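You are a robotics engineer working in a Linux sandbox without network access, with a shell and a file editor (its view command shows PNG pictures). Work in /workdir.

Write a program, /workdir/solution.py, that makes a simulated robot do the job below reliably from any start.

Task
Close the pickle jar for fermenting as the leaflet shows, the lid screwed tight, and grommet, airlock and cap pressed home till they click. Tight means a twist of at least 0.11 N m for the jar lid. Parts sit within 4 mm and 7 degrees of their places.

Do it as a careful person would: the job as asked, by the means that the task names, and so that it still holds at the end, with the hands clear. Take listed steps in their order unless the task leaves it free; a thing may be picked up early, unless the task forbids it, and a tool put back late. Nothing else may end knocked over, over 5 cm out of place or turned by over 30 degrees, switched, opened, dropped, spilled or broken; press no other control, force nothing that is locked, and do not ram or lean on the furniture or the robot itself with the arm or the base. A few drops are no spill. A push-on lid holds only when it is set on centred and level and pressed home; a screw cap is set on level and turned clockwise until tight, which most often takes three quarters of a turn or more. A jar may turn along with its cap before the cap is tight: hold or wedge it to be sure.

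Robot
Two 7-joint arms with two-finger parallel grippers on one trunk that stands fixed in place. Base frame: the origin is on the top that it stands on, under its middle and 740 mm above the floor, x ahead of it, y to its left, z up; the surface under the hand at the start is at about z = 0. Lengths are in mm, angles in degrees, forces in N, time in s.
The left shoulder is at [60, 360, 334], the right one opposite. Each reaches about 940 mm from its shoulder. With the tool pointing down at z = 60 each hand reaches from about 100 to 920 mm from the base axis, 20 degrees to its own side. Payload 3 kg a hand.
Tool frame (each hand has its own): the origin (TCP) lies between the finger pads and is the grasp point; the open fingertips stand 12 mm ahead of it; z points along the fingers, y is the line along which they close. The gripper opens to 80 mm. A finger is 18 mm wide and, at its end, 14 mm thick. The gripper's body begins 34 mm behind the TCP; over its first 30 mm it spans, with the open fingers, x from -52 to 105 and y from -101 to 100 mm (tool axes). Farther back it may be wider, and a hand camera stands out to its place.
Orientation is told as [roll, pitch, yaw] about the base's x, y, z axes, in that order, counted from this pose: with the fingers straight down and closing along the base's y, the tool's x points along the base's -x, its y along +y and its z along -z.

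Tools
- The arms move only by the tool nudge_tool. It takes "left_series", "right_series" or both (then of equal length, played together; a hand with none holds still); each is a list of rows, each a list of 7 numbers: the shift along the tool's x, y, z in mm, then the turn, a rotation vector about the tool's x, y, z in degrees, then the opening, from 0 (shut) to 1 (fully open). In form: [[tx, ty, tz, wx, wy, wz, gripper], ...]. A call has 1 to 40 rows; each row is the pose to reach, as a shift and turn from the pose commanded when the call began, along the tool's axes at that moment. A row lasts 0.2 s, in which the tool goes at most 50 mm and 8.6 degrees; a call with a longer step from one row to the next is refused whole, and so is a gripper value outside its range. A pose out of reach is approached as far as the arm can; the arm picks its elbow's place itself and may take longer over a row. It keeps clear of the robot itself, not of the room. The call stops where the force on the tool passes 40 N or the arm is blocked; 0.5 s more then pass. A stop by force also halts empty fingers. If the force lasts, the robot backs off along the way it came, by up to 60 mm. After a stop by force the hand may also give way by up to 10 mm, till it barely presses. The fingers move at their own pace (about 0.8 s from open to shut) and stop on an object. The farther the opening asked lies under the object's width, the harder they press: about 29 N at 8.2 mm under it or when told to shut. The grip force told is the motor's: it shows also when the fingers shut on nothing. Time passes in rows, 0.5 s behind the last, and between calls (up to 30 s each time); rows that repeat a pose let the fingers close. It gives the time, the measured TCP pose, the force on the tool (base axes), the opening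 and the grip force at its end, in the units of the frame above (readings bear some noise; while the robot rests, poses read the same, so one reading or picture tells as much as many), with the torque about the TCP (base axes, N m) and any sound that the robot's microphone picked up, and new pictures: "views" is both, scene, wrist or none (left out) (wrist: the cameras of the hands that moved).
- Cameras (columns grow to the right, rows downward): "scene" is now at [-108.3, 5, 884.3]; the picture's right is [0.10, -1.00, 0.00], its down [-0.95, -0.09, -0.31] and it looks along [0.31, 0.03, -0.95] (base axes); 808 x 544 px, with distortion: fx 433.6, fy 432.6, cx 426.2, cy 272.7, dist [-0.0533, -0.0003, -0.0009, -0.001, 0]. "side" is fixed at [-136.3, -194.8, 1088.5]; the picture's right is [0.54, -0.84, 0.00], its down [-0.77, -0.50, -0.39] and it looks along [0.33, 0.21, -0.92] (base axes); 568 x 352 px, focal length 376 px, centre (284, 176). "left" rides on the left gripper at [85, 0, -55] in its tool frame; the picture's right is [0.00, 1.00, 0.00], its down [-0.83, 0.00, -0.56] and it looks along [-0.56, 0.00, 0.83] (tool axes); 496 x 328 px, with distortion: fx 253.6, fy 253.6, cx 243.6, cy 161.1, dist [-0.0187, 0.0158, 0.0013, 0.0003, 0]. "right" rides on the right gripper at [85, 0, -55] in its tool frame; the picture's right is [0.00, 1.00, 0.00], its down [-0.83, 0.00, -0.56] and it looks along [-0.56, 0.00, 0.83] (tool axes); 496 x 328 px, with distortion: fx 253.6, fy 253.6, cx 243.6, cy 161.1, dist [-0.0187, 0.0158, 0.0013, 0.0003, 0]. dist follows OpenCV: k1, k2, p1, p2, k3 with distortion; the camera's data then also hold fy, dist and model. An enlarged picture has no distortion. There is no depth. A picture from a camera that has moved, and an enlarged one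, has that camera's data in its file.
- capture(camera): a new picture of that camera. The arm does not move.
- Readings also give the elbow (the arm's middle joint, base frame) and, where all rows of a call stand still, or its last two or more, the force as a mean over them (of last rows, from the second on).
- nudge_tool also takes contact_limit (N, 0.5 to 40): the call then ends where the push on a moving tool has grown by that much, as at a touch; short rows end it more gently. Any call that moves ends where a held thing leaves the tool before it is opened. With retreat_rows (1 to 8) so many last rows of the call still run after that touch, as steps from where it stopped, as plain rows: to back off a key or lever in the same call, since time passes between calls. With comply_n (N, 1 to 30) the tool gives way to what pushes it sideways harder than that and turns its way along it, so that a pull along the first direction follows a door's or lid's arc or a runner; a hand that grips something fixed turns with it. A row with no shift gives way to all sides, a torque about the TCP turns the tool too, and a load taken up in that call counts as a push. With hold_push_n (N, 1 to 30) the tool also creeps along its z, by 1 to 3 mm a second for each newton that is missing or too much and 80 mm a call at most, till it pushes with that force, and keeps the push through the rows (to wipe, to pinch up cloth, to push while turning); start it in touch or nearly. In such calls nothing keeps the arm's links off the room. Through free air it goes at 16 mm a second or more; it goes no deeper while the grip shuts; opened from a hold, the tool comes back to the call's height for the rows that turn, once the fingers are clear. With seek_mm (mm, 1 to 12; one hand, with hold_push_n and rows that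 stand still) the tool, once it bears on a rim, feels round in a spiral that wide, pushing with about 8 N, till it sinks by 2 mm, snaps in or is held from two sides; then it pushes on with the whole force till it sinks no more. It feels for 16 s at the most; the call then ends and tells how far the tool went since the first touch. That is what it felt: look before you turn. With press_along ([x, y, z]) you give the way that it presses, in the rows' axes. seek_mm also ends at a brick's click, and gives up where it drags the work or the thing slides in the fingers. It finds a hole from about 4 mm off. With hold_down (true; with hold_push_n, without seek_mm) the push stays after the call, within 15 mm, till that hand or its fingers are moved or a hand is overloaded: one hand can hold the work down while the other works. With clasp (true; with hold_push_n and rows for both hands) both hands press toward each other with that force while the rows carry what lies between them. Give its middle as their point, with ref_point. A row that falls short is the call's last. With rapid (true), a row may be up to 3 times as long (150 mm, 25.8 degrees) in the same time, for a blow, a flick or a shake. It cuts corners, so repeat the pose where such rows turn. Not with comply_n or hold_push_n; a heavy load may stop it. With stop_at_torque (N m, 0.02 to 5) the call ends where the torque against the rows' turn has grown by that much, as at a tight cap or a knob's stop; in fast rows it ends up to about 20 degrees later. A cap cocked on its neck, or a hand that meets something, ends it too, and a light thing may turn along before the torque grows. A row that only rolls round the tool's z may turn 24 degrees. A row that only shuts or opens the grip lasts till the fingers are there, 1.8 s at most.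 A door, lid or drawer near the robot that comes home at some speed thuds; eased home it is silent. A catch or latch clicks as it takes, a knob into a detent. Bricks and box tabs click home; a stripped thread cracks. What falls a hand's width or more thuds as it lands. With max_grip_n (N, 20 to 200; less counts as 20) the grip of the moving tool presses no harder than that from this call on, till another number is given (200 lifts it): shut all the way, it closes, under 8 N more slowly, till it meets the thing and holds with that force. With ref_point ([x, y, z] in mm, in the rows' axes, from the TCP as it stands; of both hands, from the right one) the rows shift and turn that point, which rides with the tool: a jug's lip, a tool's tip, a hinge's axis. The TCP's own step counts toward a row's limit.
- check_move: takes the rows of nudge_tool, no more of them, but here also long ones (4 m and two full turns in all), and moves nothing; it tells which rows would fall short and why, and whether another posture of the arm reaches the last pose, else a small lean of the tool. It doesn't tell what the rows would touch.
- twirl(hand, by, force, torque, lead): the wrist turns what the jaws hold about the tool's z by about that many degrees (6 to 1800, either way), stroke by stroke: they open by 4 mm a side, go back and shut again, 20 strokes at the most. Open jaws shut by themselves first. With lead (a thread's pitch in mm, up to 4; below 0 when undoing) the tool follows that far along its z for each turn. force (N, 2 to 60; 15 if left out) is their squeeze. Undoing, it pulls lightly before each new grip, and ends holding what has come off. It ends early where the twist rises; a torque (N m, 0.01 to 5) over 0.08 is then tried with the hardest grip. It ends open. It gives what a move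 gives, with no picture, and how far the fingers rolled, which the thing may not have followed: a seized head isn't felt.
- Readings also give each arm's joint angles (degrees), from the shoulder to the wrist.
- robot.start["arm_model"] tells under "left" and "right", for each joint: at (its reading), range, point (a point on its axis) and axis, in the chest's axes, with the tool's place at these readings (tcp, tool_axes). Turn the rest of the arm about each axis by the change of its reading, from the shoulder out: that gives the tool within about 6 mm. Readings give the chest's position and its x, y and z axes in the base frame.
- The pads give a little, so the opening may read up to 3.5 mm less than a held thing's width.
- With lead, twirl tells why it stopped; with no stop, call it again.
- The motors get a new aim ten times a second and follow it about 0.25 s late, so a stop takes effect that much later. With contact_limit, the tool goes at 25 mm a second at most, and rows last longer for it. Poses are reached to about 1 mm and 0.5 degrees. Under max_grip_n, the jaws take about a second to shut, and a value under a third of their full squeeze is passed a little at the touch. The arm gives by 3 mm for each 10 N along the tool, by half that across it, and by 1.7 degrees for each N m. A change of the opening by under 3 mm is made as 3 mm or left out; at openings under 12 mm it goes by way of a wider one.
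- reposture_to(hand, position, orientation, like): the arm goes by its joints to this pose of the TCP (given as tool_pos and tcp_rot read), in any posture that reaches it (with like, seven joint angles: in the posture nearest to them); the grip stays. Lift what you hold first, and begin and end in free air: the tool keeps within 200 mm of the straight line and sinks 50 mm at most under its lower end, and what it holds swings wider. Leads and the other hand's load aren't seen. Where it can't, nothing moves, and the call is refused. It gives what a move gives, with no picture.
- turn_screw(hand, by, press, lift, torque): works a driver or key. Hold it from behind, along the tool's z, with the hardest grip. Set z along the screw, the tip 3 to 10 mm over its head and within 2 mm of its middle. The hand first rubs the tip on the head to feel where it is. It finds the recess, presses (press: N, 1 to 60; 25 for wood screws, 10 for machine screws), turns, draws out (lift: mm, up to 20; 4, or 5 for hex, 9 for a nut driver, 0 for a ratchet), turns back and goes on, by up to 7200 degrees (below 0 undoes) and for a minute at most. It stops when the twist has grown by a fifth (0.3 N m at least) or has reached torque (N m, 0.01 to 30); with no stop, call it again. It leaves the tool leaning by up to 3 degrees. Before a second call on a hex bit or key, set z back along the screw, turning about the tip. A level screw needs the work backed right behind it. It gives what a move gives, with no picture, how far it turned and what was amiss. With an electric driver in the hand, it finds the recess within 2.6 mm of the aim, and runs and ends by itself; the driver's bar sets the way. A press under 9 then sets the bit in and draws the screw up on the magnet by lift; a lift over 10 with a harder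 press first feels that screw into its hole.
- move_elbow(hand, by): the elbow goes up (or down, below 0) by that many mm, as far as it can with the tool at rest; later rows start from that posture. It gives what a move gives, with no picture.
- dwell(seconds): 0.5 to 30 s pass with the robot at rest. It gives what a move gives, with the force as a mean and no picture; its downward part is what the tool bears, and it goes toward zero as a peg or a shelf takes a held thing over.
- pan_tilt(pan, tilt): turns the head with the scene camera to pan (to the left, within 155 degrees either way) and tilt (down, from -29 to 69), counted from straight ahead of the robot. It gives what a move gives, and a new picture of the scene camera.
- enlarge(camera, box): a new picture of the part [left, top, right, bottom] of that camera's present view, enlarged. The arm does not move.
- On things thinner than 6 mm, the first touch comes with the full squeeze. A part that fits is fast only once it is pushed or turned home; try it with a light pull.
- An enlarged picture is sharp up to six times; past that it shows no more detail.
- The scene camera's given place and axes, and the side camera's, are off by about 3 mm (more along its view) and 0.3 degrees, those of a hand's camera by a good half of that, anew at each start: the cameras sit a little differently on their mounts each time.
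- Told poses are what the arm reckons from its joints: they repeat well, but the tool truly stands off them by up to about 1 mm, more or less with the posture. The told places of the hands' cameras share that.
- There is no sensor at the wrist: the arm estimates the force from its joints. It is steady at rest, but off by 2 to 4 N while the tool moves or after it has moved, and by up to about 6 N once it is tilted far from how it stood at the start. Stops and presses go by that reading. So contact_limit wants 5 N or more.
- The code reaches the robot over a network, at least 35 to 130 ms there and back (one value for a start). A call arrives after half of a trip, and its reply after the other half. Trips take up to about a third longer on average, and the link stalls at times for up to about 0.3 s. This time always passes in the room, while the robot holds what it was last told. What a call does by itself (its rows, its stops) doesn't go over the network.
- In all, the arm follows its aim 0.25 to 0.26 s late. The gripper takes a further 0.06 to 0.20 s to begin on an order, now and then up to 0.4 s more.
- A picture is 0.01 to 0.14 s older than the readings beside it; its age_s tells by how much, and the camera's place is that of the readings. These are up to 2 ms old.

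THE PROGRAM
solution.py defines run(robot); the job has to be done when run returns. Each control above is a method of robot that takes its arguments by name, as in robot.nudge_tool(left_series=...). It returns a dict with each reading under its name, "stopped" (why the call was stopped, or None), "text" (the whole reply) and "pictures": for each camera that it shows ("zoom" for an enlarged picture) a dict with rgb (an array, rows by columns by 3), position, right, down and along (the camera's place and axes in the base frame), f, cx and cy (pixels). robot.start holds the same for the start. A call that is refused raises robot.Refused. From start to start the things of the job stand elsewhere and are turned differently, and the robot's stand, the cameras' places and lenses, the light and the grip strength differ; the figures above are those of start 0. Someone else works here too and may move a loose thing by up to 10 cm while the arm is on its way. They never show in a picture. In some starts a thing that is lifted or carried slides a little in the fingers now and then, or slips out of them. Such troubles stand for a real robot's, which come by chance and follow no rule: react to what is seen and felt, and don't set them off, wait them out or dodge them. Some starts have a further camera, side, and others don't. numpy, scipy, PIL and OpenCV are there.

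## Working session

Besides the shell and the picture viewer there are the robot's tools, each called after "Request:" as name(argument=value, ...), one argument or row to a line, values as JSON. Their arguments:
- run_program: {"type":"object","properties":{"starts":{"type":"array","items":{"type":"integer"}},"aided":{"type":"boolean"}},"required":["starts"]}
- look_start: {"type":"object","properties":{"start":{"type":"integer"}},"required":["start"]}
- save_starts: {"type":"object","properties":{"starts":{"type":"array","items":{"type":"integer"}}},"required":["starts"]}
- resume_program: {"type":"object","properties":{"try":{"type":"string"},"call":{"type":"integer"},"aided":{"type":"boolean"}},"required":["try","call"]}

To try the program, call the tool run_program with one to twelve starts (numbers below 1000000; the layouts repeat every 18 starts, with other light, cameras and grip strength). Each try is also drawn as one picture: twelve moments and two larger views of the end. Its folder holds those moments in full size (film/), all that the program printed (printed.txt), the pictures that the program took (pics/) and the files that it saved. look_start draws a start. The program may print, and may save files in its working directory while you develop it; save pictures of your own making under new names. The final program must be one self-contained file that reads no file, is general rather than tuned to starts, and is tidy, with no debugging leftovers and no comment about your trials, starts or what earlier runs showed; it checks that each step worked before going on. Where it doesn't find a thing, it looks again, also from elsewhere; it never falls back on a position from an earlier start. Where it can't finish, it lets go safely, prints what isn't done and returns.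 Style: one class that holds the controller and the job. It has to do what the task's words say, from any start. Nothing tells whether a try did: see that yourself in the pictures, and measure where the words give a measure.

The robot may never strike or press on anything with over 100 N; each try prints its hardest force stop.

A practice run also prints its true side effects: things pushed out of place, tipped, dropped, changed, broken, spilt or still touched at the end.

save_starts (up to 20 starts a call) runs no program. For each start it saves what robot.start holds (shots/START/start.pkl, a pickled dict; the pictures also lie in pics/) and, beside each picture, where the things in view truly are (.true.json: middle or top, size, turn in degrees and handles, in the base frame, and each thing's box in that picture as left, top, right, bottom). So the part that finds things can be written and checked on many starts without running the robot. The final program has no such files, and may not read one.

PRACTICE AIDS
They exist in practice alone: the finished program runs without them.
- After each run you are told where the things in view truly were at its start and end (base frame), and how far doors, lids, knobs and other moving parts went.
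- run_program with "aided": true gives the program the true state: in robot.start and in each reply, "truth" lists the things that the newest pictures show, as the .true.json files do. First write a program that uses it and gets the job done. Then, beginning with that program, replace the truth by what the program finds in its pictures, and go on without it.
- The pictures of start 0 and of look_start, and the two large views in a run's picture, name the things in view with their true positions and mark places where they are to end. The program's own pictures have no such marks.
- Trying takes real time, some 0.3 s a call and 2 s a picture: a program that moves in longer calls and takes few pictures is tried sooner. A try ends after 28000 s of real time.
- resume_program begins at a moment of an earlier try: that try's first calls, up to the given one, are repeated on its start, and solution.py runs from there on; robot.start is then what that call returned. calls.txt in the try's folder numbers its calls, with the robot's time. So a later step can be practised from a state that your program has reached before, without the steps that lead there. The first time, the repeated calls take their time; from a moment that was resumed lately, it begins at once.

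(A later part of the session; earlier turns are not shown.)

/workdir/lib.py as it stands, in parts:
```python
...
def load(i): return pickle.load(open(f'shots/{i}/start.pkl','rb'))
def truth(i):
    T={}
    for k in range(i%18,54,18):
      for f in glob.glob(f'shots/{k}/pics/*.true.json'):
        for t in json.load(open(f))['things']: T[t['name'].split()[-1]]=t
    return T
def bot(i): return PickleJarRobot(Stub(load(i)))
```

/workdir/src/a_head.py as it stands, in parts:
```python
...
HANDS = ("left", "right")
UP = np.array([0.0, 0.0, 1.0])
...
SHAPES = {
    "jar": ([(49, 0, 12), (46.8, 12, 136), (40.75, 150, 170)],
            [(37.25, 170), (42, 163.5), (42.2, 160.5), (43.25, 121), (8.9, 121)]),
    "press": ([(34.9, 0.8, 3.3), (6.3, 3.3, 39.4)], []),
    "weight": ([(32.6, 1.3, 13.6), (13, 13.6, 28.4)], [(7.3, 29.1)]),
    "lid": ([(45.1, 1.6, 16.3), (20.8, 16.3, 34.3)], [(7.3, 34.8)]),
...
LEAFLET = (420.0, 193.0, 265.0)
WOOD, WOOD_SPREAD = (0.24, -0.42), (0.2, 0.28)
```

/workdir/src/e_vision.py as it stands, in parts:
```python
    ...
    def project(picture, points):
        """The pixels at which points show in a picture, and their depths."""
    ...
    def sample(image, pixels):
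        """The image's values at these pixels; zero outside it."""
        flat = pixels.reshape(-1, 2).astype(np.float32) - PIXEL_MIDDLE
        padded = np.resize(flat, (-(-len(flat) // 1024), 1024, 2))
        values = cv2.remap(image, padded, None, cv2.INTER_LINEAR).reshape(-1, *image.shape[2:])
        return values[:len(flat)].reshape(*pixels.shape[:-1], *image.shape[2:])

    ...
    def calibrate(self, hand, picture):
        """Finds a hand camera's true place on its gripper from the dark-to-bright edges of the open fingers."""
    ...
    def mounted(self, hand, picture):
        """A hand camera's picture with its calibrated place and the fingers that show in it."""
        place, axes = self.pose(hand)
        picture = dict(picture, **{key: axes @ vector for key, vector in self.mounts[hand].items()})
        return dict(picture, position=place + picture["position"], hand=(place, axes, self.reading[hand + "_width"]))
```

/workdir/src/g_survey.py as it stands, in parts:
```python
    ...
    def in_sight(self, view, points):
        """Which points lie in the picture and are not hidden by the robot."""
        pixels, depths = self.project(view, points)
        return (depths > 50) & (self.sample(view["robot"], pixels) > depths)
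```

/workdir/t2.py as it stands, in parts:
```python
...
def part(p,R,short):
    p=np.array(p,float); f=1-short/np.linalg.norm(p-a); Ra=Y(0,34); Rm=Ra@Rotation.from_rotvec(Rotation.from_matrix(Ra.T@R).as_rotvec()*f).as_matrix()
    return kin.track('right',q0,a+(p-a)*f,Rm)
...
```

```bash
cd /workdir && cat src/c_kin.py src/d_move.py
```

```text
    # ------------------------------------------------------------------ arm model

    @staticmethod
    def rotation(roll, pitch, yaw):
        """The tool's axes for an orientation as the robot tells it."""
        return Rotation.from_euler("xyz", [roll, pitch, yaw], degrees=True).as_matrix() @ TOOL_DOWN

    @staticmethod
    def beads(start, end, radius):
        """A capsule as a row of balls, each x, y, z, radius."""
        count = 2 + int(np.linalg.norm(np.subtract(end, start)) / (0.8 * radius))
        return np.c_[np.linspace(start, end, count), np.full(count, radius)]

    def frames(self, joints):
        """The frames of the right arm's base, links and tool for each row of joint angles."""
        angles = np.radians(np.atleast_2d(joints) * JOINT_SIGN + JOINT_ZERO)
        frames = np.tile(np.eye(4), (len(angles), 9, 1, 1))
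        frames[:, 0, :3, 3] = self.shoulder
        for i, (offset, length, twist) in enumerate(LINKS):
            c, s = np.cos(angles[:, i]), np.sin(angles[:, i])
            ct, st = np.cos(np.radians(twist)), np.sin(np.radians(twist))
            link = frames[:, i + 1].copy()
            link[:, :3, 0] = np.c_[c, s * ct, s * st]
            link[:, :3, 1] = np.c_[-s, c * ct, c * st]
            link[:, :3, 2:] = [[0, offset], [-st, -length * st], [ct, length * ct]]
            frames[:, i + 1] = frames[:, i] @ link
        frames[:, 8] = frames[:, 7] @ [[-1, 0, 0, 0], [0, -1, 0, 0], [0, 0, 1, WRIST_TO_TCP], [0, 0, 0, 1]]
        return frames

    def tool_pose(self, hand, joints):
        """The tool's place and axes at these joint angles."""
        tool, flip = self.frames(joints)[0, 8], MIRROR[hand]
        return tool[:3, 3] * flip, tool[:3, :3] * np.outer(flip, flip)

    def follow(self, hand, joints, places, axes, rounds):
        """Brings each posture to its pose by least joint motion, as the robot does, and tells which arrive."""
        flip = MIRROR[hand]
        joints, places, axes = np.array(joints, float), places * flip, axes * np.outer(flip, flip)
        for _ in range(rounds):
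            frames = self.frames(joints)
            tool = frames[:, 8]
            hinges = frames[:, 1:8, :3, 2] * JOINT_SIGN[:, None]
            levers = (tool[:, None, :3, 3] - frames[:, 1:8, :3, 3]) / 1000
            jacobian = np.concatenate([np.cross(hinges, levers), hinges], axis=2)
            turn = Rotation.from_matrix(axes @ tool[:, :3, :3].transpose(0, 2, 1)).as_rotvec()
            error = np.c_[(places - tool[:, :3, 3]) / 1000, turn]
            gram = jacobian.transpose(0, 2, 1) @ jacobian + 1e-5 * np.eye(6)
            step = (jacobian @ np.linalg.solve(gram, error[..., None]))[..., 0]
            joints += np.degrees(step / np.maximum(1, np.abs(step).max(axis=1, keepdims=True) / 0.35))
        return joints, np.linalg.norm(error, axis=1) < 0.004

    def bulk(self, hand, joints):
        """The centres of the balls that stand for the arm, for each row of joint angles."""
        frames = self.frames(joints)[:, self.ball_frame]
        return (np.einsum("nbij,bj->nbi", frames[..., :3, :3], self.balls[:, :3]) + frames[..., :3, 3]) * MIRROR[hand]

    @staticmethod
    def gap(centres, radii, others, other_radii):
        """The least gap between two sets of balls, for each posture."""
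        squares = (centres ** 2).sum(-1)[..., None] + (others ** 2).sum(-1)[..., None, :]
        squares = squares - 2 * centres @ np.swapaxes(others, -1, -2)
        return (np.sqrt(np.maximum(squares, 0)) - radii[:, None] - other_radii).min(axis=(1, 2))

    def room_gap(self, centres, radii, ignore=()):
        """The least gap between balls and the things on the table, for each posture."""
        gaps = np.full(centres.shape[:2], 1000.0)
        for name, (place, axis) in self.things.items():
            if name in ignore:
                continue
            offset = centres - place
            radius, height = self.extent(name)
            along = offset @ axis
            across = np.linalg.norm(offset - along[..., None] * axis, axis=-1) - radius
            beyond = np.abs(along - height / 2) - height / 2
            gaps = np.minimum(gaps, np.hypot(np.maximum(across, 0), np.maximum(beyond, 0)))
        if self.leaflet is not None:
            x, y, heading = self.leaflet
            local = np.abs((centres - [x, y, 0]) @ Rotation.from_euler("z", heading, degrees=True).as_matrix()
                           - [0, 0, LEAFLET[2] / 2])
            local[..., 1] += 0.2 * np.clip(centres[..., 2], 0, LEAFLET[2])
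            gaps = np.minimum(gaps, np.linalg.norm(np.maximum(local - np.divide(LEAFLET, 2), 0), axis=-1))
        return (gaps - radii).min(axis=1)

    def fixed_gap(self, centres, radii, ignore):
        """The least gap between balls and all that stands still: the arms' feet, the mast and the things."""
        feet = np.hypot(centres[..., 0] - self.shoulder[0], np.abs(centres[..., 1]) + self.shoulder[1])
        feet = np.hypot(np.maximum(feet - FOOT_KEEP_OUT[0], 0), np.maximum(centres[..., 2] - FOOT_KEEP_OUT[1], 0))
        return np.min([(feet - radii).min(axis=1) * 2, self.gap(centres, radii, self.mast[:, :3], self.mast[:, 3]),
                       self.room_gap(centres, radii, ignore)], axis=0)

    def clearance(self, hand, joints, other_joints, ignore=()):
        """How much room each posture leaves: to the joints' ends, the robot itself and the things about."""
        centres, radii, frame = self.bulk(hand, joints), self.balls[:, 3], self.ball_frame
        other = self.bulk(self.other(hand), other_joints)[0]
        moving, far, near = frame >= 3, frame >= 6, frame <= 2
        padded = radii + np.take(KEEP_OUT, frame)
        margin = np.minimum(joints - self.joint_range[:, 0], self.joint_range[:, 1] - joints).min(axis=1)
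        return np.min([
            4 * margin - 8,
            self.gap(centres[:, moving], radii[moving], other, padded),
            self.gap(centres[:, far], radii[far], centres[:, near], padded[near]),
            self.gap(centres[:, frame == 8], radii[frame == 8], centres[:, frame == 5], radii[frame == 5]) + 15,
            self.fixed_gap(centres[:, moving], radii[moving], ignore),
            2 * (centres[:, moving, 2] - radii[moving]).min(axis=1) - 6,
            (centres[:, moving, 0] - radii[moving]).min(axis=1) - REAR_LIMIT + 20,
        ], axis=0)

    @staticmethod
    def finger_balls(opening):
        return np.array([[x, side * (opening / 2 + 7 + flare), z, 7]
                         for side in (-1, 1) for x in (-3, 3) for z, flare in ((6, 0), (-8, 1), (-22, 8))])

    def hand_gap(self, places, axes, opening, ignore):
        """The room that the hand alone, with its fingers so far open, has at each pose."""
        fingers = self.finger_balls(opening)
        balls = np.r_[self.balls[self.ball_frame == 8], fingers]
        centres = places[:, None] + np.einsum("nij,bj->nbi", axes, balls[:, :3])
        above_table = (centres[..., 2] - balls[:, 3])[:, :-len(fingers)].min(axis=1)
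        return np.minimum(self.fixed_gap(centres, balls[:, 3], ignore), 2 * above_table - 6)

    def postures(self, hand, places, axes):
        """Several postures for each pose, with the elbow in different places, and the pose that each reaches."""
        swivels = np.arange(-90, 91, 30)
        index = np.repeat(np.arange(len(places)), len(swivels))
        reach = places[index] * MIRROR[hand] - self.shoulder
        bearing = np.degrees(np.arctan2(reach[:, 1], reach[:, 0]))
        yaw = np.degrees(np.arctan2(-axes[index, 0, 1], axes[index, 1, 1])) * MIRROR[hand][1]
        joints = np.tile([0.0, 25, 0, 125, 0, 30, 0], (len(index), 1))
        joints[:, 2] = np.tile(swivels, len(places))
        joints[:, 0], joints[:, 4], joints[:, 6] = bearing - joints[:, 2], -joints[:, 2] / 2, bearing - yaw
        joints, reached = self.follow(hand, joints, places[index], axes[index], 25)
        middle = self.joint_range.mean(axis=1)
        joints = (joints - middle + 180) % 360 - 180 + middle
        reached &= ((joints > self.joint_range[:, 0]) & (joints < self.joint_range[:, 1])).all(axis=1)
        return joints[reached], index[reached]

    def plan(self, hands, options, opening=0.0, ignore=(), wrist_spare=0.0):
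        """Ranks ways of reaching one of the options (place, axes, cost, way out) from travel height.

        Each plan names the hand, its posture at the top of the approach and how the other arm is parked.
        """
        places, axes, costs, ways_out = (np.array(column) for column in zip(*options))
        spare = self.hand_gap(places, axes, opening, ignore)
        usable = np.argsort(costs - np.minimum(spare, AMPLE))[:min(150, (spare > 0).sum())]
        plans = []
        for hand in hands if len(usable) else ():
            joints, index = self.postures(hand, places[usable], axes[usable])
            wrist = np.abs(joints[:, 6] - self.joint_range[6].mean())
            joints, index, wrist = (a[wrist < 160 - wrist_spare] for a in (joints, usable[index], wrist))
            for heading in PARK_HEADINGS if len(index) else ():
                effort = costs[index] + 0.03 * np.abs(joints[:, 4]) + 0.01 * wrist
                effort = effort + (0 if self.parked[self.other(hand)] == heading else 3)
                room = np.minimum(self.clearance(hand, joints, np.array([-heading, *PARKED]), ignore), spare[index])
                best = np.argsort(effort - np.minimum(room, AMPLE) + 100 * (room <= 0))[:min(14, (room > 0).sum())]
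                if len(best):
                    plans += self.trace(hand, heading, joints[best], places[index[best]], axes[index[best]],
                                        ways_out[index[best]], room[best], effort[best], ignore)
        return sorted(plans, key=lambda plan: -plan["score"])

    def trace(self, hand, heading, joints, places, axes, ways_out, room, effort, ignore):
        """Follows each posture from its pose back up to travel height, straight or slanting."""
        slants = np.array([[0, 0, 0], [110, 0, 0], [0, 110, 0], [0, -110, 0], [-80, 0, 0]])
        pick = np.repeat(np.arange(len(joints)), len(slants))
        slants = np.tile(slants, (len(joints), 1))
        joints, places, axes, room = joints[pick], places[pick], axes[pick], room[pick]
        lifts, hovers = places + LIFT * UP, places + ways_out[pick]
        tops = hovers + slants
        tops[:, 2] = np.maximum(hovers[:, 2], TRAVEL_HEIGHT)
        parked = np.array([-heading, *PARKED])
        for stops in np.r_[np.linspace(lifts, hovers, 3), np.linspace(hovers, tops, 9)[1:]]:
            joints, reached = self.follow(hand, joints, stops, axes, 3)
            room = np.where(reached, np.minimum(room, self.clearance(hand, joints, parked, ignore)), -1)
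        scores = np.minimum(room, AMPLE) - effort[pick] - 0.02 * np.linalg.norm(slants, axis=1)
        return [dict(hand=hand, park=heading, joints=joints[i], top=tops[i], hover=hovers[i], place=places[i],
                     axes=axes[i], room=room[i], score=scores[i]) for i in np.flatnonzero(room > 0)]

    # ------------------------------------------------------------------ motion

    def call(self, control, **arguments):
        """Runs one of the robot's controls and keeps its readings and what was heard."""
        reply = getattr(self.robot, control)(**arguments)
        if "time" in reply and "left_tool_pos" in reply:
            self.reading = reply
        self.sounds += [line for line in reply["text"].splitlines() if line.startswith("heard")]
        return reply

    def pose(self, hand):
        return np.array(self.reading[hand + "_tool_pos"]), self.rotation(*self.reading[hand + "_tcp_rot"])

    def joints(self, hand):
        return np.array(self.reading[hand + "_joint angles"])

    def row(self, hand, place, axes):
        """The shift and turn, along the tool's axes, that lead from the present pose to this one."""
        here, present = self.pose(hand)
        return np.r_[present.T @ (place - here), Rotation.from_matrix(present.T @ axes).as_rotvec(degrees=True)]

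    def play(self, hand, rows, **options):
        """Plays rows of shift and turn at the present opening and gives the reason for a stop, if any."""
        series = [[*map(float, row), self.opening[hand] / FULL_OPENING] for row in rows]
        return self.call("nudge_tool", **{hand + "_series": series}, **options)["stopped"]

    def glide(self, hand, place, axes, pace=30.0, **options):
        """Goes in a straight line, easing in and out, and gives the reason for a stop, if any."""
        row = self.row(hand, place, axes)
        count = int(min(36, np.ceil(max(np.linalg.norm(row[:3]) / pace, np.linalg.norm(row[3:]) / 7, 1))))
        shares = np.linspace(0, 1, count + 1)[1:] if count < 4 else np.r_[np.arange(0.5, count) / count, 1]
        return self.play(hand, np.outer(shares, row), **options)

    def move(self, hand, place, axes, pace=30.0, within=3.0):
        """Goes to a pose through free air and makes sure that the tool is there."""
        for _ in range(3):
            stopped = self.glide(hand, place, axes, pace)
            miss = self.row(hand, place, axes)
            if stopped or np.linalg.norm(miss[:3]) > 8:
                raise Trouble(f"the {hand} hand did not get where it should: {stopped or 'out of reach'}")
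            if np.linalg.norm(miss[:3]) < within and np.linalg.norm(miss[3:]) < max(within / 2, 0.3):
                break

    def grip(self, hand, opening, force=200):
        """Sets the fingers, waits for them and gives the width that they end at."""
        self.opening[hand] = float(np.clip(opening, 0, FULL_OPENING))
        self.play(hand, np.zeros((1 if opening else 3, 6)), max_grip_n=force)
        return self.reading[hand + "_width"]

    def reposture(self, hand, joints):
        """Swings the arm, high above the table, into this posture."""
        place, axes = self.tool_pose(hand, joints)
        angles = Rotation.from_matrix(axes @ TOOL_DOWN).as_euler("xyz", degrees=True)
        try:
            stopped = self.call("reposture_to", hand=hand, position=place.tolist(), orientation=angles.tolist(),
                                like=np.asarray(joints, float).tolist())["stopped"]
        except self.robot.Refused:
            return False
        if stopped:
            raise Trouble(f"the {hand} arm was stopped on its way: {stopped}")
        return np.linalg.norm(self.pose(hand)[0] - place) < 10

    def rise(self, hand):
        """Takes the hand back up to travel height by the way that it came."""
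        while self.way_back[hand]:
            place, axes = self.way_back[hand][-1]
            if place[2] > self.pose(hand)[0][2] - 2:
                self.move(hand, place, axes, pace=40, within=8)
            self.way_back[hand].pop()
        place, axes = self.pose(hand)
        if place[2] < TRAVEL_HEIGHT - 15:
            self.move(hand, np.r_[place[:2], TRAVEL_HEIGHT], axes, within=8)

    def park(self, hand, heading):
        """Folds an arm up out of the other's way, facing that many degrees outward."""
        if self.parked[hand] != heading:
            self.rise(hand)
            self.parked[hand] = heading if self.reposture(hand, np.array([-heading, *PARKED])) else None
        return self.parked[hand] == heading

    def approach(self, plans):
        """Brings a hand to the top of the first plan whose way down the robot finds clear, and gives that plan."""
        refused = []
        for plan in plans:
            hand = plan["hand"]
            if any(plan["park"] == bad["park"] and np.abs(plan["joints"] - bad["joints"]).max() < 8 for bad in refused):
                continue
            self.rise(hand)
            if self.park(self.other(hand), plan["park"]):
                self.parked[hand] = None
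                if self.reposture(hand, plan["joints"]) and self.reachable(hand, self.waypoints(plan), plan["axes"]):
                    self.way_back[hand] = [(plan["top"], plan["axes"])]
                    return plan
            refused.append(plan)
            if len(refused) == 8:
                break
        return None

    @staticmethod
    def waypoints(plan):
        return [plan["hover"], plan["place"] + LIFT * UP, plan["place"]]

    def reachable(self, hand, places, axes):
        """Whether the robot can take the hand through these places."""
        rows = [[*map(float, self.row(hand, place, axes)), self.opening[hand] / FULL_OPENING] for place in places]
        return "fall short" not in self.call("check_move", **{hand + "_series": rows})["text"]

    def descend(self, hand, place, axes, **options):
        """Moves to a lower pose and notes it for the way back."""
        self.move(hand, place, axes, **options)
        self.way_back[hand].append((np.array(place), axes))
```

```bash
cd /workdir && cat src/e_vision.py src/f_shapes.py src/g_survey.py && cat lib.py mk.sh devlog.py e.py
```

```text
    # ------------------------------------------------------------------ seeing edges

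    @staticmethod
    def project(picture, points):
        """The pixels at which points show in a picture, and their depths."""
        local = (points - picture["position"]) @ np.array([picture["right"], picture["down"], picture["along"]]).T
        x, y = np.moveaxis(np.clip(local[..., :2] / np.maximum(local[..., 2:], 1), -1.6, 1.6), -1, 0)
        if "dist" in picture:
            k1, k2, p1, p2, k3 = picture["dist"]
            r2 = x * x + y * y
            gain = 1 + r2 * (k1 + r2 * (k2 + r2 * k3))
            x, y = (x * gain + 2 * p1 * x * y + p2 * (r2 + 2 * x * x),
                    y * gain + 2 * p2 * x * y + p1 * (r2 + 2 * y * y))
        pixels = np.stack([picture["f"] * x + picture["cx"], picture.get("fy", picture["f"]) * y + picture["cy"]], -1)
        return pixels, local[..., 2]

    @staticmethod
    def sample(image, pixels):
        """The image's values at these pixels; zero outside it."""
        flat = pixels.reshape(-1, 2).astype(np.float32) - PIXEL_MIDDLE
        padded = np.resize(flat, (-(-len(flat) // 1024), 1024, 2))
        values = cv2.remap(image, padded, None, cv2.INTER_LINEAR).reshape(-1, *image.shape[2:])
        return values[:len(flat)].reshape(*pixels.shape[:-1], *image.shape[2:])

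    @staticmethod
    def edges(picture, blur):
        """The strength and direction of the colour edges, blurred by so many pixels, as a structure tensor."""
        image = cv2.GaussianBlur(picture["rgb"].astype(np.float32), (0, 0), blur)
        grey = image.mean(axis=2, keepdims=True)
        level = cv2.GaussianBlur(grey, (0, 0), 5 * blur)[..., None] + 20
        image = np.dstack([grey, 2 * (image - grey)])
        across, down = (cv2.Sobel(image, cv2.CV_32F, *order) * 0.31 * blur / level for order in ((1, 0), (0, 1)))
        return np.dstack([(across * across).sum(2), (across * down).sum(2), (down * down).sum(2)])

    def support(self, picture, edges, points, tangents):
        """How clearly, from 0 to 1, the picture shows an edge along the tangent at each point."""
        pixels = self.project(picture, points)[0]
        u, v = np.moveaxis(self.project(picture, points + 0.1 * tangents)[0] - pixels, -1, 0)
        uu, uv, vv = np.moveaxis(self.sample(edges, pixels), -1, 0)
        across = np.maximum((uu * v * v - 2 * uv * u * v + vv * u * u) / (u * u + v * v + 1e-12), 0)
        strength = np.maximum(np.sqrt(across) - 2 * np.sqrt(np.maximum(uu + vv - across, 0)), 0)
        return strength / (strength + FAINT_EDGE)

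    @staticmethod
    def lattice(spans, step):
        """All shifts within these spans, one step apart."""
        lines = [np.arange(-(span // step), span // step + 0.5) * step for span in spans]
        return np.stack(np.meshgrid(*lines, indexing="ij"), -1).reshape(-1, len(spans))

    def climb(self, rate, best, step, finest):
        """Climbs from the given values to where the rating is highest, in ever smaller steps."""
        moves = self.lattice(np.ones(len(best)), 1)
        for _ in range(40):
            ratings = rate(best + step * moves)
            best = best + step * moves[ratings.argmax()]
            if not moves[ratings.argmax()].any():
                step /= 2
                if step < finest:
                    break
        return best, ratings.max()

    def calibrate(self, hand, picture):
        """Finds a hand camera's true place on its gripper from the dark-to-bright edges of the open fingers."""
        place, axes = self.pose(hand)
        half = round(self.reading[hand + "_width"]) / 2
        line = np.vstack([np.linspace(*edge, 16) for edge in FINGER_EDGES])
        dark, bright = (np.vstack([(line + [0, half + aside, 0]) * [1, side, 1] for side in (-1, 1)])
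                        for aside in (-0.4, 0.4))
        grey = cv2.GaussianBlur(picture["rgb"].astype(np.float32).mean(axis=2), (0, 0), 0.8)

        def rate(shifts):
            pad, finger = (self.sample(grey, self.project(picture, place + (points - shifts[:, None]) @ axes.T)[0])
                           for points in (dark, bright))
            return np.sqrt(np.maximum(finger - pad, 0)).mean(axis=1)

        shifts = self.lattice((7, 7, 7), 0.5)
        shift = self.climb(rate, shifts[rate(shifts).argmax()], 0.25, 0.03)[0]
        self.mounts[hand] = {key: np.asarray(picture[key]) @ axes for key in ("right", "down", "along")}
        self.mounts[hand]["position"] = (picture["position"] - place) @ axes + shift

    def mounted(self, hand, picture):
        """A hand camera's picture with its calibrated place and the fingers that show in it."""
        place, axes = self.pose(hand)
        picture = dict(picture, **{key: axes @ vector for key, vector in self.mounts[hand].items()})
        return dict(picture, position=place + picture["position"], hand=(place, axes, self.reading[hand + "_width"]))

    # ------------------------------------------------------------------ fitting shapes

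    @staticmethod
    def extent(name):
        """A thing's radius and height."""
        return max(body[0] for body in SHAPES[name][0]), SHAPES[name][0][-1][2]

    @staticmethod
    def unit(vector):
        return vector / np.maximum(np.linalg.norm(vector, axis=-1, keepdims=True), 1e-9)

    @staticmethod
    def behind(name, place, axis, points, eye):
        """Which of the points a thing hides from the eye."""
        along, rise = (points - place) @ axis, (eye - points) @ axis + 1e-9
        start = points - place - along[..., None] * axis
        drift = eye - points - rise[..., None] * axis
        nearest = -(start * drift).sum(-1) / ((drift * drift).sum(-1) + 1e-9)
        hidden = np.zeros(along.shape, bool)
        for radius, low, high in SHAPES[name][0]:
            enter, leave = np.clip(np.sort([(low + 0.3 - along) / rise, (high - 0.3 - along) / rise], axis=0), 0, 1)
            passing = start + np.clip(nearest, enter, leave)[..., None] * drift
            hidden |= (leave > enter) & (np.linalg.norm(passing, axis=-1) < radius - 0.3)
        return hidden

    def behind_fingers(self, picture, points):
        """Which of the points the fingers hide from their hand's camera."""
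        place, axes, width = picture["hand"]
        eye, local = (picture["position"] - place) @ axes, (points - place) @ axes
        hidden = np.zeros(points.shape[:-1], bool)
        for box in FINGER_BOXES:
            for side in (-1, 1):
                corners = np.add(box, [0, width / 2, 0]) * [1, side, 1]
                enter, leave = np.sort([(corner - local) / (eye - local + 1e-9) for corner in corners], axis=0)
                hidden |= np.maximum(enter.max(-1), 0) < leave.min(-1)
        return hidden

    def outline(self, name, place, axis, picture, others=()):
        """Points on those edges of a thing that the picture can show, and the edges' directions there."""
        eye = picture["position"]
        aside = self.unit(np.cross(axis, eye - place + 1e-6))
        toward = np.cross(aside, axis)
        bodies, marks = SHAPES[name]
        points, tangents = [], []
        for radius, low, high in bodies:
            lean = min(radius / ((eye - place) @ toward), 1)
            heights = np.arange(low + 1.5, high, 3)[:, None]
            for side in (-1, 1) if lean < 0.9 else ():
                points.append(place + heights * axis + radius * (lean * toward + side * np.sqrt(1 - lean ** 2) * aside))
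                tangents.append(np.tile(axis, (len(heights), 1)))
        for radius, height in [(radius, end) for radius, *ends in bodies for end in ends] + marks:
            turn = np.linspace(0, 2 * np.pi, int(30 + radius), endpoint=False)[:, None]
            points.append(place + height * axis + radius * (np.cos(turn) * toward + np.sin(turn) * aside))
            tangents.append(np.cos(turn) * aside - np.sin(turn) * toward)
        opaque = sum(map(len, points[:-len(marks)] if name == "jar" else points))
        points, tangents = np.vstack(points), np.vstack(tangents)
        pixels = self.project(picture, points)[0]
        seen = ((pixels > 3) & (pixels < np.array(picture["rgb"].shape[1::-1]) - 3)).all(axis=1)
        seen[:opaque] &= ~self.behind(name, place, axis, points[:opaque], eye)
        for solid in others:
            seen &= ~self.behind(*solid, points, eye)
        if "hand" in picture:
            seen &= ~self.behind_fingers(picture, points)
        return points[seen], tangents[seen]

    def fit(self, picture, name, place, axis, freedoms, spans, others=()):
        """Fits a thing's outline to the picture's edges; gives its place, its axis and how well it fits.

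        Each freedom is a shift and a turn about the thing's middle, of about a millimetre, searched within its span.
        """
        freedoms, spans = np.array(freedoms, float), np.array(spans, float)
        half = self.extent(name)[1] / 2
        scale = picture["f"] / self.project(picture, place + half * axis)[1]
        step = max(1 / scale, (np.prod(2 * spans) / 2500) ** (1 / len(spans)))
        moves, quality = self.lattice(spans, step), 0.0
        for blur in (max(0.7 * step * scale, 1.2), 2.0, 1.2):
            points, tangents = self.outline(name, place, axis, picture, others)
            if len(points) < 25:
                return place, axis, 0.0
            edges, middle = self.edges(picture, blur), place + half * axis

            def rate(values):
                shifts = values @ freedoms
                turns = Rotation.from_rotvec(shifts[:, 3:]).as_matrix().transpose(0, 2, 1)
                moved = (points - middle) @ turns + middle + shifts[:, None, :3]
                return self.support(picture, edges, moved, tangents @ turns).mean(axis=1)

            best, quality = self.climb(rate, moves[rate(moves).argmax()], 0.5 * blur / scale, 0.1 * blur / scale)
            axis = Rotation.from_rotvec((best @ freedoms)[3:]).apply(axis)
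            place = middle + (best @ freedoms)[:3] - half * axis
            moves = self.lattice(np.ones(len(spans)) * 2, 1) * 0.5 * blur / scale
        return place, axis, quality

    # ------------------------------------------------------------------ finding things

    def view(self, picture):
        """Adds to a picture the depth at which the robot shows in it and its colours relative to the table's wood."""
        balls = [self.mast] + [np.c_[self.bulk(hand, self.joints(hand))[0], self.balls[:, 3]] for hand in HANDS]
        for hand in HANDS:
            place, axes = self.pose(hand)
            fingers = self.finger_balls(self.reading[hand + "_width"])
            balls.append(np.c_[place + fingers[:, :3] @ axes.T, fingers[:, 3] + 4])
        balls = np.vstack(balls)
        pixels, depths = self.project(picture, balls[:, :3])
        slant = np.linalg.norm(balls[:, :3] - picture["position"], axis=1) / np.maximum(depths, 1)
        robot = np.full(picture["rgb"].shape[:2], 1e4, np.float32)
        for i in np.argsort(-depths):
            if depths[i] > 1.5 * balls[i, 3] + 40 and slant[i] < 1.8:
                radius = (balls[i, 3] + 2) * picture["f"] / depths[i] * np.sqrt(slant[i])
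                cv2.circle(robot, tuple(pixels[i].astype(int).tolist()), int(radius) + 1, float(depths[i]), -1)
        red, green, blue = np.moveaxis(np.log(picture["rgb"].astype(np.float32) + 6), -1, 0)
        view = dict(picture, robot=robot, colour=np.dstack([red - green, blue - green, green]))
        table = np.c_[self.lattice((240, 450), 15) + [230, 0]] @ np.eye(3)[:2]
        colours = self.sample(view["colour"], self.project(view, table[self.in_sight(view, table)])[0])
        woody = (np.abs(colours[:, :2] - WOOD) < WOOD_SPREAD).all(axis=1)
        if woody.sum() < 60:
            return None
        view["colour"] -= np.median(colours[woody], axis=0)
        return view

    def in_sight(self, view, points):
        """Which points lie in the picture and are not hidden by the robot."""
        pixels, depths = self.project(view, points)
        return (depths > 50) & (self.sample(view["robot"], pixels) > depths)
import pickle,json,glob,time,sys,re
def build(parts='b_init c_kin d_move e_vision f_shapes g_survey h_job'.split(),extra=''):
    import os
    return open('src/a_head.py').read()+extra+''.join(open(f'src/{p}.py').read() for p in parts if os.path.exists(f'src/{p}.py'))
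exec(build())
class Stub:
    def __init__(s,st): s.start=st
def load(i): return pickle.load(open(f'shots/{i}/start.pkl','rb'))
def truth(i):
    T={}
    for k in range(i%18,54,18):
      for f in glob.glob(f'shots/{k}/pics/*.true.json'):
        for t in json.load(open(f))['things']: T[t['name'].split()[-1]]=t
    return T
def bot(i): return PickleJarRobot(Stub(load(i)))
python3 - <<'F'
import lib
open('solution.py','w').write(lib.build()+open('devlog.py').read()+open('e.py').read())
F

import pickle, time
class Logged(PickleJarRobot):
    verbose=True
    def call(self, control, **a):
        r=PickleJarRobot.call(self,control,**a)
        h=a.get('hand') or ('left' if 'left_series' in a else 'right')
        ex=[x[:200] for x in r['text'].split('\n') if not x.startswith(('left_','right_','time','chest','head','stops so','every row')) and 'joints allow' not in x]
        if control in('enlarge','capture'): return r
        if control=='check_move':
            if ex: print('   check',ex)
            return r
        o={k:v for k,v in a.items() if k not in('left_series','right_series','hand','position','orientation','like')}
        print('%6.1f %s %s'%(r['time'],control[:5],h[0]),r[h+'_tool_pos'],r[h+'_tcp_rot'],'F',r[h+'_force'],'Mz',r[h+'_moment'][2],'w',r[h+'_width'],r[h+'_grip_force'],o or '',ex or '')
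        return r
def run(robot):
    j=Logged(robot); V=[]
    def keep(c):
        r=j.call('capture',camera=c); V.append((c,r['pictures'][c],{k:v for k,v in j.reading.items() if k not in('pictures','truth')}))
    for y in (-230,230):
        O=[]
        for yaw in (0,-15,15,180):
            R=j.rotation(0,34,yaw); O.append((np.array([230,y,560.])-R@[85,0,-55],R,abs(yaw)*.05,0*UP))
        pl=j.approach(j.plan(HANDS,O,80)); keep(pl['hand']); keep('scene')
    keep('side'); pickle.dump(V,open('views.pkl','wb'))
```

View /workdir/v/a.png

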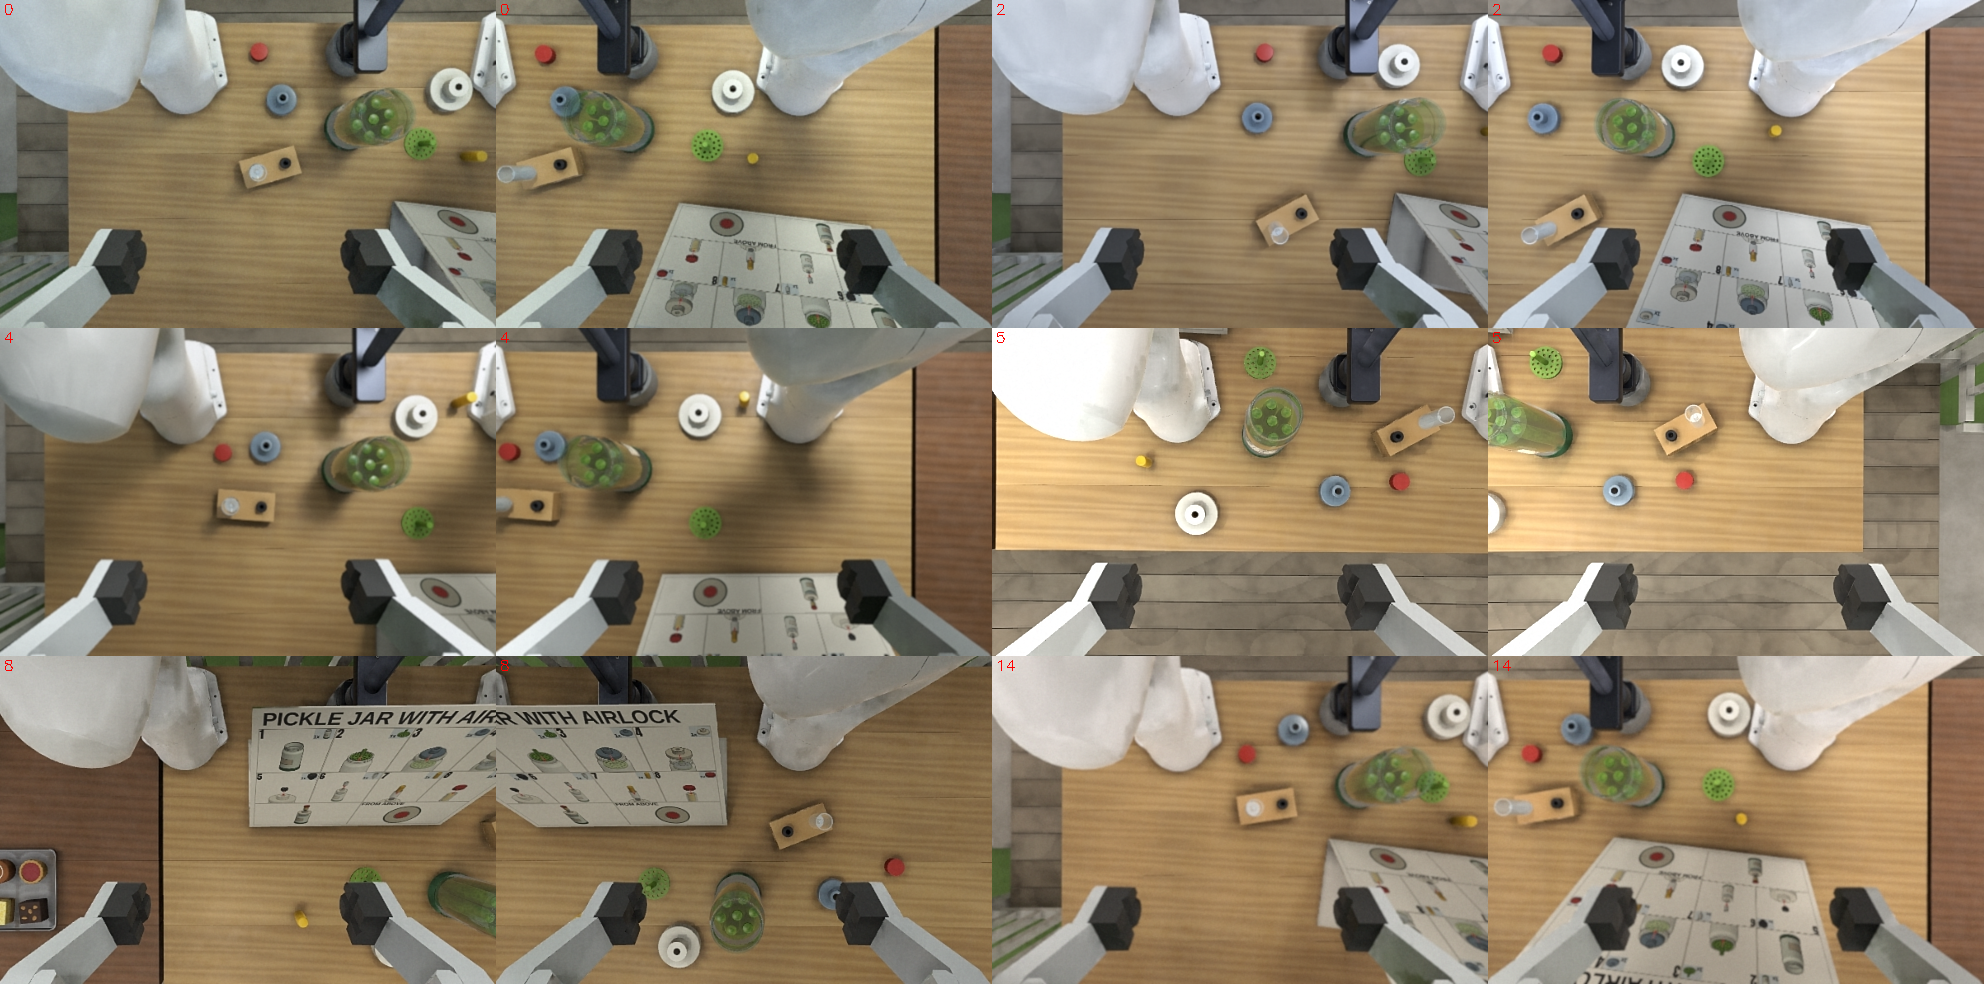

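```bash
cd /workdir && cat >> src/a_head.py <<'F'
# Colours relative to the wood (log red/green, log blue/green, log green) and how widely they vary.
COLOURS = {
    "wood": ((0, 0, 0), (0.06, 0.09, 0.45)),
    "leaflet": ((-0.19, 0.3, 0.2), (0.08, 0.1, 0.35)),
    "jar": ((-0.31, -0.1, -0.21), (0.12, 0.18, 0.35)),
    "lid": ((-0.18, 0.29, 0.46), (0.07, 0.1, 0.25)),
    "weight": ((-0.34, 0.47, -0.05), (0.09, 0.11, 0.3)),
    "press": ((-0.39, -0.35, -0.07), (0.13, 0.2, 0.4)),
    "cap": ((0.77, 0.25, -0.68), (0.28, 0.22, 0.4)),
    "bell": ((0.01, -0.72, 0.12), (0.11, 0.28, 0.45)),
    "grommet": ((-0.14, 0.31, -1.3), (0.16, 0.2, 0.4)),
    "airlock": ((-0.19, 0.32, 0.3), (0.08, 0.1, 0.3)),
}
# The radius of each thing where it lies ready, and heights above the table at which it is that wide.
SLICES = {"jar": (46, (25, 75, 120)), "lid": (45, (14,)), "weight": (33, (12,)), "press": (35, (3,)),
          "cap": (19, (9,)), "bell": (11, (10, 36)), "grommet": (11, (34,)), "airlock": (16, (48, 84))}
FOOT_HEIGHTS = {"grommet": 19.0, "airlock": 8.0}
TABLE_MIDDLE, TABLE_SPANS = (240.0, 0.0), (400.0, 680.0)
F
python3 - <<'F'
s=open('/workdir/src/g_survey.py').read()
s=s.replace('robot = np.full','cover = np.full').replace('cv2.circle(robot,','cv2.circle(cover,').replace('robot=robot','cover=cover').replace('view["robot"]','view["cover"]')
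s+='''
    def cover(self, view, points):
        """Marks the part of a view that a convex thing with these corners takes up."""
        pixels, depths = self.project(view, points)
        if (depths > 30).sum() > 2:
            cv2.fillConvexPoly(view["cover"], cv2.convexHull(pixels[depths > 30].astype(np.int32)), 0)

    def cover_thing(self, view, name):
        place, axis = self.things[name]
        across = np.linalg.svd(axis[None])[2][1:]
        turn = np.radians(np.arange(0, 360, 20))
        rim = np.c_[np.cos(turn), np.sin(turn)] @ across
        self.cover(view, np.vstack([place + end * axis + (radius + 3) * rim
                                    for radius, *ends in SHAPES[name][0] for end in ends]))

    def leaflet_corners(self):
        x, y, heading = self.leaflet
        corners = [[a * LEAFLET[0] / 2, b * LEAFLET[1] / 2, (b == 0) * LEAFLET[2]] for a in (-1, 1) for b in (-1, 0, 1)]
        return Rotation.from_euler("z", heading, degrees=True).apply(corners) + [x, y, 0]

    @staticmethod
    def likeness(colours, name):
        """How surely, from 0 to 1, each colour is that of the named thing rather than of wood or anything else."""
        own, wood = (np.exp(-0.5 * (((colours - mean) / spread) ** 2).sum(-1))
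                     for mean, spread in (COLOURS[name], COLOURS["wood"]))
        return (own / (own + (name != "wood") * wood + 0.05)).astype(np.float32)

    def layer(self, view, name, ground, height):
        """On a level grid at this height: where the view sees, and where it sees the thing's colour and wood."""
        points = ground + height * UP
        seen = self.in_sight(view, points).astype(np.float32)
        colours = self.sample(view["colour"], self.project(view, points)[0])
        return np.dstack([seen, seen * self.likeness(colours, name), seen * self.likeness(colours, "wood")])

    @staticmethod
    def ground(middle, spans, step):
        """A grid of points on the table."""
        x, y = (centre + np.arange(-span, span + 1, step) for centre, span in zip(middle, spans))
        return np.dstack(np.meshgrid(x, y, [0.0], indexing="ij")).reshape(len(x), len(y), 3)

    @staticmethod
    def average(image, mask):
        return cv2.filter2D(image, -1, (mask / mask.sum()).astype(np.float32), borderType=cv2.BORDER_CONSTANT)

    def search(self, views, name, middle=TABLE_MIDDLE, spans=TABLE_SPANS):
        """Where the views best show a patch of a thing's colour and size with wood round it, and how well."""
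        radius, heights = SLICES[name]
        step = 2.5 if radius < 20 else 4.0
        ground = self.ground(middle, spans, step)
        distance = np.linalg.norm(self.ground((0, 0), [step * ((radius + 18) // step)] * 2, step), axis=-1)
        total, weight = 0, 0.25
        for view in views:
            layers = np.mean([self.layer(view, name, ground, height) for height in heights], axis=0)
            inside = self.average(layers, distance < radius - 1)
            ring = self.average(layers, (distance > radius + 4) & (distance < radius + 16))
            sight = inside[..., 0] ** 2 * np.clip(ring[..., 0], 0, 1) ** 0.5
            inside, ring = (part / (part[..., :1] + 0.01) for part in (inside, ring))
            total = total + sight * (inside[..., 1] - ring[..., 1]) * (0.25 + 0.75 * ring[..., 2])
            weight = weight + sight
        score = total / weight
        self.dbg = (ground, score)
        best = np.unravel_index(score.argmax(), score.shape)
        return ground[best] + FOOT_HEIGHTS.get(name, 0) * UP, score[best]

    def search_leaflet(self, views):
        """The place and heading at which the folded leaflet best agrees with the views, and how well."""
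        ground, local = self.ground(TABLE_MIDDLE, np.add(TABLE_SPANS, 200), 10), self.ground((0, 0), (270, 270), 10)
        shares = np.array([0.02, 0.3, 0.6, 0.85])
        layers = np.array([[self.layer(view, "leaflet", ground, share * LEAFLET[2]) for view in views] for share in shares])
        paper = (layers[..., 1] - 2 * layers[..., 2]).sum(axis=1) / (layers[..., 0].sum(axis=1) + 0.5)
        wood = layers[0, ..., 2].max(axis=0)
        found = (-np.inf, None)
        for heading in range(0, 180, 4):
            along, across = np.moveaxis(np.abs(Rotation.from_euler("z", -heading, degrees=True).apply(
                local.reshape(-1, 3)).reshape(local.shape)[..., :2]) - np.divide(LEAFLET[:2], 2), -1, 0)
            score = np.mean([self.average(level, np.maximum(along, across + share * LEAFLET[1] / 2) < 0)
                             for share, level in zip(shares, paper)], axis=0)
            score = score + self.average(wood, np.abs(np.maximum(along, across) - 20) < 15)
            best = np.unravel_index(score.argmax(), score.shape)
            found = max(found, (score[best], (*ground[best][:2], heading)))
        return found[1], found[0]
'''
open('/workdir/src/g_survey.py','w').write(s)
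F
cat > t_find.py <<'F'
from lib import *
from multiprocessing import Pool
def views_of(f,start=True):
    i=int(re.search(r'start(\d+)',f).group(1)); j=bot(i); st=j.reading; V=[]
    for h in HANDS: j.calibrate(h,st['pictures'][h])
    if start:
        for c,p in st['pictures'].items():
            if c!='side': V.append(j.view(j.mounted(c,p) if c in HANDS else p))
    for c,p,r in pickle.load(open(f,'rb')):
        j.reading=r; V.append(j.view(j.mounted(c,p) if c in HANDS else p))
    return i,j,[v for v in V if v is not None]
def one(f):
    i,j,V=views_of(f); T=truth(i); t0=time.time()
    L,s=j.search_leaflet(V); t=T['leaflet']
    out='%3d leaf %.2f (%4.0f %4.0f %3.0f)|'%(i,s,L[0]-t['middle'][0],L[1]-t['middle'][1],(L[2]-t['turn']+90)%180-90)
    if s>0.6:
        j.leaflet=L
        for v in V: j.cover(v,j.leaflet_corners())
    for n in SLICES:
        p,s=j.search(V,n); g,S=j.dbg; tp=np.array(T[n]['middle'][:2])
        far=np.linalg.norm(g[...,:2]-tp,axis=-1)>SLICES[n][0]+25
        out+=' %s %2.0f %.2f/%.2f'%(n[:3],np.linalg.norm(p[:2]-tp),S[~far].max(),S[far].max())
        j.things[n]=(p,UP)
        for v in V: j.cover_thing(v,n)
    return out+' %.1fs'%(time.time()-t0)
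if __name__=='__main__':
    print('\n'.join(Pool(4).map(one,sorted(glob.glob(sys.argv[1] if len(sys.argv)>1 else 'runs/016_start*/views.pkl')))))
F
nproc; python3 -c "
from lib import *
T=truth(0); print(T['leaflet']); print(T.keys())"; OMP_NUM_THREADS=1 python3 t_find.py
```

```text
2
{'name': 'leaflet', 'centre': [443.0, 295.0, 133.0], 'size': [420.0, 193.0, 265.0], 'yaw': -97.0, 'tilt': 0, 'foot_top_z': [0.0, 265.0], 'box': [210, -8, 504, 34]}
dict_keys(['jar', 'press', 'weight', 'bell', 'lid', 'grommet', 'airlock', 'cap', 'leaflet', 'block'])multiprocessing.pool.RemoteTraceback: 
"""
Traceback (most recent call last):
  File "/workdir/t_find.py", line 13, in one
    i,j,V=views_of(f); T=truth(i); t0=time.time()
          ~~~~~~~~^^^
  File "/workdir/t_find.py", line 8, in views_of
    if c!='side': V.append(j.view(j.mounted(c,p) if c in HANDS else p))
                           ~~~~~~^^^^^^^^^^^^^^^^^^^^^^^^^^^^^^^^^^^^^
  File "<string>", line 603, in view
  File "<string>", line 425, in sample
cv2.error: OpenCV(4.12.0) /io/opencv/modules/imgproc/src/imgwarp.cpp:1703: error: (-215:Assertion failed) !_map1.empty() in function 'remap'

"""

The above exception was the direct cause of the following exception:

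Traceback (most recent call last):
  File "/workdir/t_find.py", line 27, in <module>
    print('\n'.join(Pool(4).map(one,sorted(glob.glob(sys.argv[1] if len(sys.argv)>1 else 'runs/016_start*/views.pkl')))))
                    ~~~~~~~~~~~^^^^^^^^^^^^^^^^^^^^^^^^^^^^^^^^^^^^^^^^^^^^^^^^^^^^^^^^^^^^^^^^^^^^^^^^^^^^^^^^^^^^^^^^
cv2.error: OpenCV(4.12.0) /io/opencv/modules/imgproc/src/imgwarp.cpp:1703: error: (-215:Assertion failed) !_map1.empty() in function 'remap'
```

```bash
cd /workdir && sed -i "s/\['middle'\]/['centre']/g; s/\['turn'\]/['yaw']/g; s/Pool(4)/Pool(2)/" t_find.py && python3 - <<'F'
s=open('/workdir/src/g_survey.py').read()
s=s.replace('''        colours = self.sample(view["colour"], self.project(view, table[self.in_sight(view, table)])[0])
        woody = (np.abs(colours[:, :2] - WOOD) < WOOD_SPREAD).all(axis=1)
''','''        colours = self.sample(view["colour"], self.project(view, table)[0])
        woody = self.in_sight(view, table) & (np.abs(colours[:, :2] - WOOD) < WOOD_SPREAD).all(axis=1)
''')
open('/workdir/src/g_survey.py','w').write(s)
F
OMP_NUM_THREADS=1 python3 t_find.py 2>&1 | tail -20
```

```text
    return list(map(*args))
  File "/workdir/t_find.py", line 14, in one
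    L,s=j.search_leaflet(V); t=T['leaflet']
                               ~^^^^^^^^^^^
KeyError: 'leaflet'
"""

The above exception was the direct cause of the following exception:

Traceback (most recent call last):
  File "/workdir/t_find.py", line 27, in <module>
    print('\n'.join(Pool(2).map(one,sorted(glob.glob(sys.argv[1] if len(sys.argv)>1 else 'runs/016_start*/views.pkl')))))
                    ~~~~~~~~~~~^^^^^^^^^^^^^^^^^^^^^^^^^^^^^^^^^^^^^^^^^^^^^^^^^^^^^^^^^^^^^^^^^^^^^^^^^^^^^^^^^^^^^^^^
KeyError: 'leaflet'
```

```bash
cd /workdir && sed -i "s/t=T\['leaflet'\]/t=T.get('leaflet',dict(centre=(0,0),yaw=0))/" t_find.py && OMP_NUM_THREADS=1 python3 t_find.py 2>&1 | tail -20
```

```text
  0 leaf 1.32 (   7   -5   1)| jar 25 0.25/0.23 lid  4 0.75/0.29 wei  1 0.79/0.11 pre  3 0.81/0.12 cap  2 0.81/0.07 bel  2 0.59/0.05 gro  1 0.76/0.28 air  2 0.60/0.30 4.5s
  1 leaf 1.40 (  -1   -6   1)| jar 27 0.26/0.23 lid  5 0.66/0.20 wei  2 0.78/0.14 pre  5 0.80/0.17 cap  1 0.72/0.06 bel  1 0.57/0.03 gro  2 0.73/0.30 air  2 0.59/0.27 4.4s
 14 leaf 1.31 (   1    3  -3)| jar 10 0.27/0.26 lid  3 0.58/0.26 wei  2 0.75/0.18 pre  1 0.77/0.17 cap  3 0.76/0.07 bel  2 0.53/0.04 gro  2 0.68/0.30 air  2 0.58/0.25 3.4s
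  2 leaf 1.43 (   8   -2   0)| jar 16 0.22/0.21 lid  2 0.80/0.31 wei  2 0.79/0.13 pre  4 0.81/0.17 cap  4 0.80/0.05 bel  2 0.57/0.05 gro  3 0.74/0.26 air  4 0.55/0.27 3.6s
 23 leaf 1.07 (-210 -450  88)| jar 22 0.19/0.11 lid  4 0.63/0.35 wei  1 0.71/0.24 pre  1 0.71/0.10 cap  1 0.73/0.02 bel  3 0.46/0.15 gro  1 0.75/0.35 air  1 0.55/0.31 4.1s
 26 leaf 1.50 (  -8   10  -3)| jar 12 0.22/0.09 lid  7 0.62/0.21 wei  6 0.60/0.17 pre 10 0.64/0.18 cap 10 0.53/0.06 bel 10 0.46/0.08 gro  6 0.56/0.26 air 17 0.37/0.31 4.0s
  3 leaf 1.46 (   6   -3  -4)| jar  4 0.21/0.13 lid  3 0.75/0.25 wei  3 0.79/0.16 pre  1 0.77/0.02 cap  1 0.80/0.05 bel  2 0.54/0.13 gro  3 0.75/0.29 air  2 0.57/0.41 4.0s
  4 leaf 1.28 (   6   -2   2)| jar 188 0.25/0.26 lid  1 0.77/0.25 wei  2 0.78/0.12 pre 214 0.00/0.10 cap  2 0.76/0.07 bel  2 0.54/0.03 gro  4 0.71/0.32 air  4 0.56/0.28 4.0s
  5 leaf 1.37 (-220 -460  88)| jar 24 0.22/0.11 lid  2 0.71/0.29 wei  3 0.63/0.17 pre  3 0.74/0.14 cap  4 0.69/0.02 bel  4 0.46/0.08 gro  4 0.60/0.29 air  1 0.42/0.15 4.3s
  6 leaf 1.47 (  -1   -8   3)| jar 22 0.23/0.20 lid  4 0.57/0.27 wei  1 0.70/0.24 pre  2 0.77/0.17 cap  1 0.70/0.04 bel  1 0.55/0.03 gro  1 0.72/0.21 air  0 0.55/0.40 3.6s
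  7 leaf 1.03 (  48   -8   8)| jar  5 0.20/0.14 lid  3 0.70/0.27 wei  6 0.71/0.23 pre  6 0.71/0.08 cap  4 0.70/0.06 bel  4 0.48/0.09 gro  5 0.67/0.20 air  4 0.51/0.22 3.7s
  8 leaf 1.53 (   2    0   1)| jar  3 0.21/0.17 lid  3 0.72/0.28 wei  5 0.75/0.22 pre  2 0.70/0.24 cap  3 0.73/0.05 bel  2 0.54/0.13 gro  2 0.71/0.35 air  4 0.44/0.20 4.4s
```

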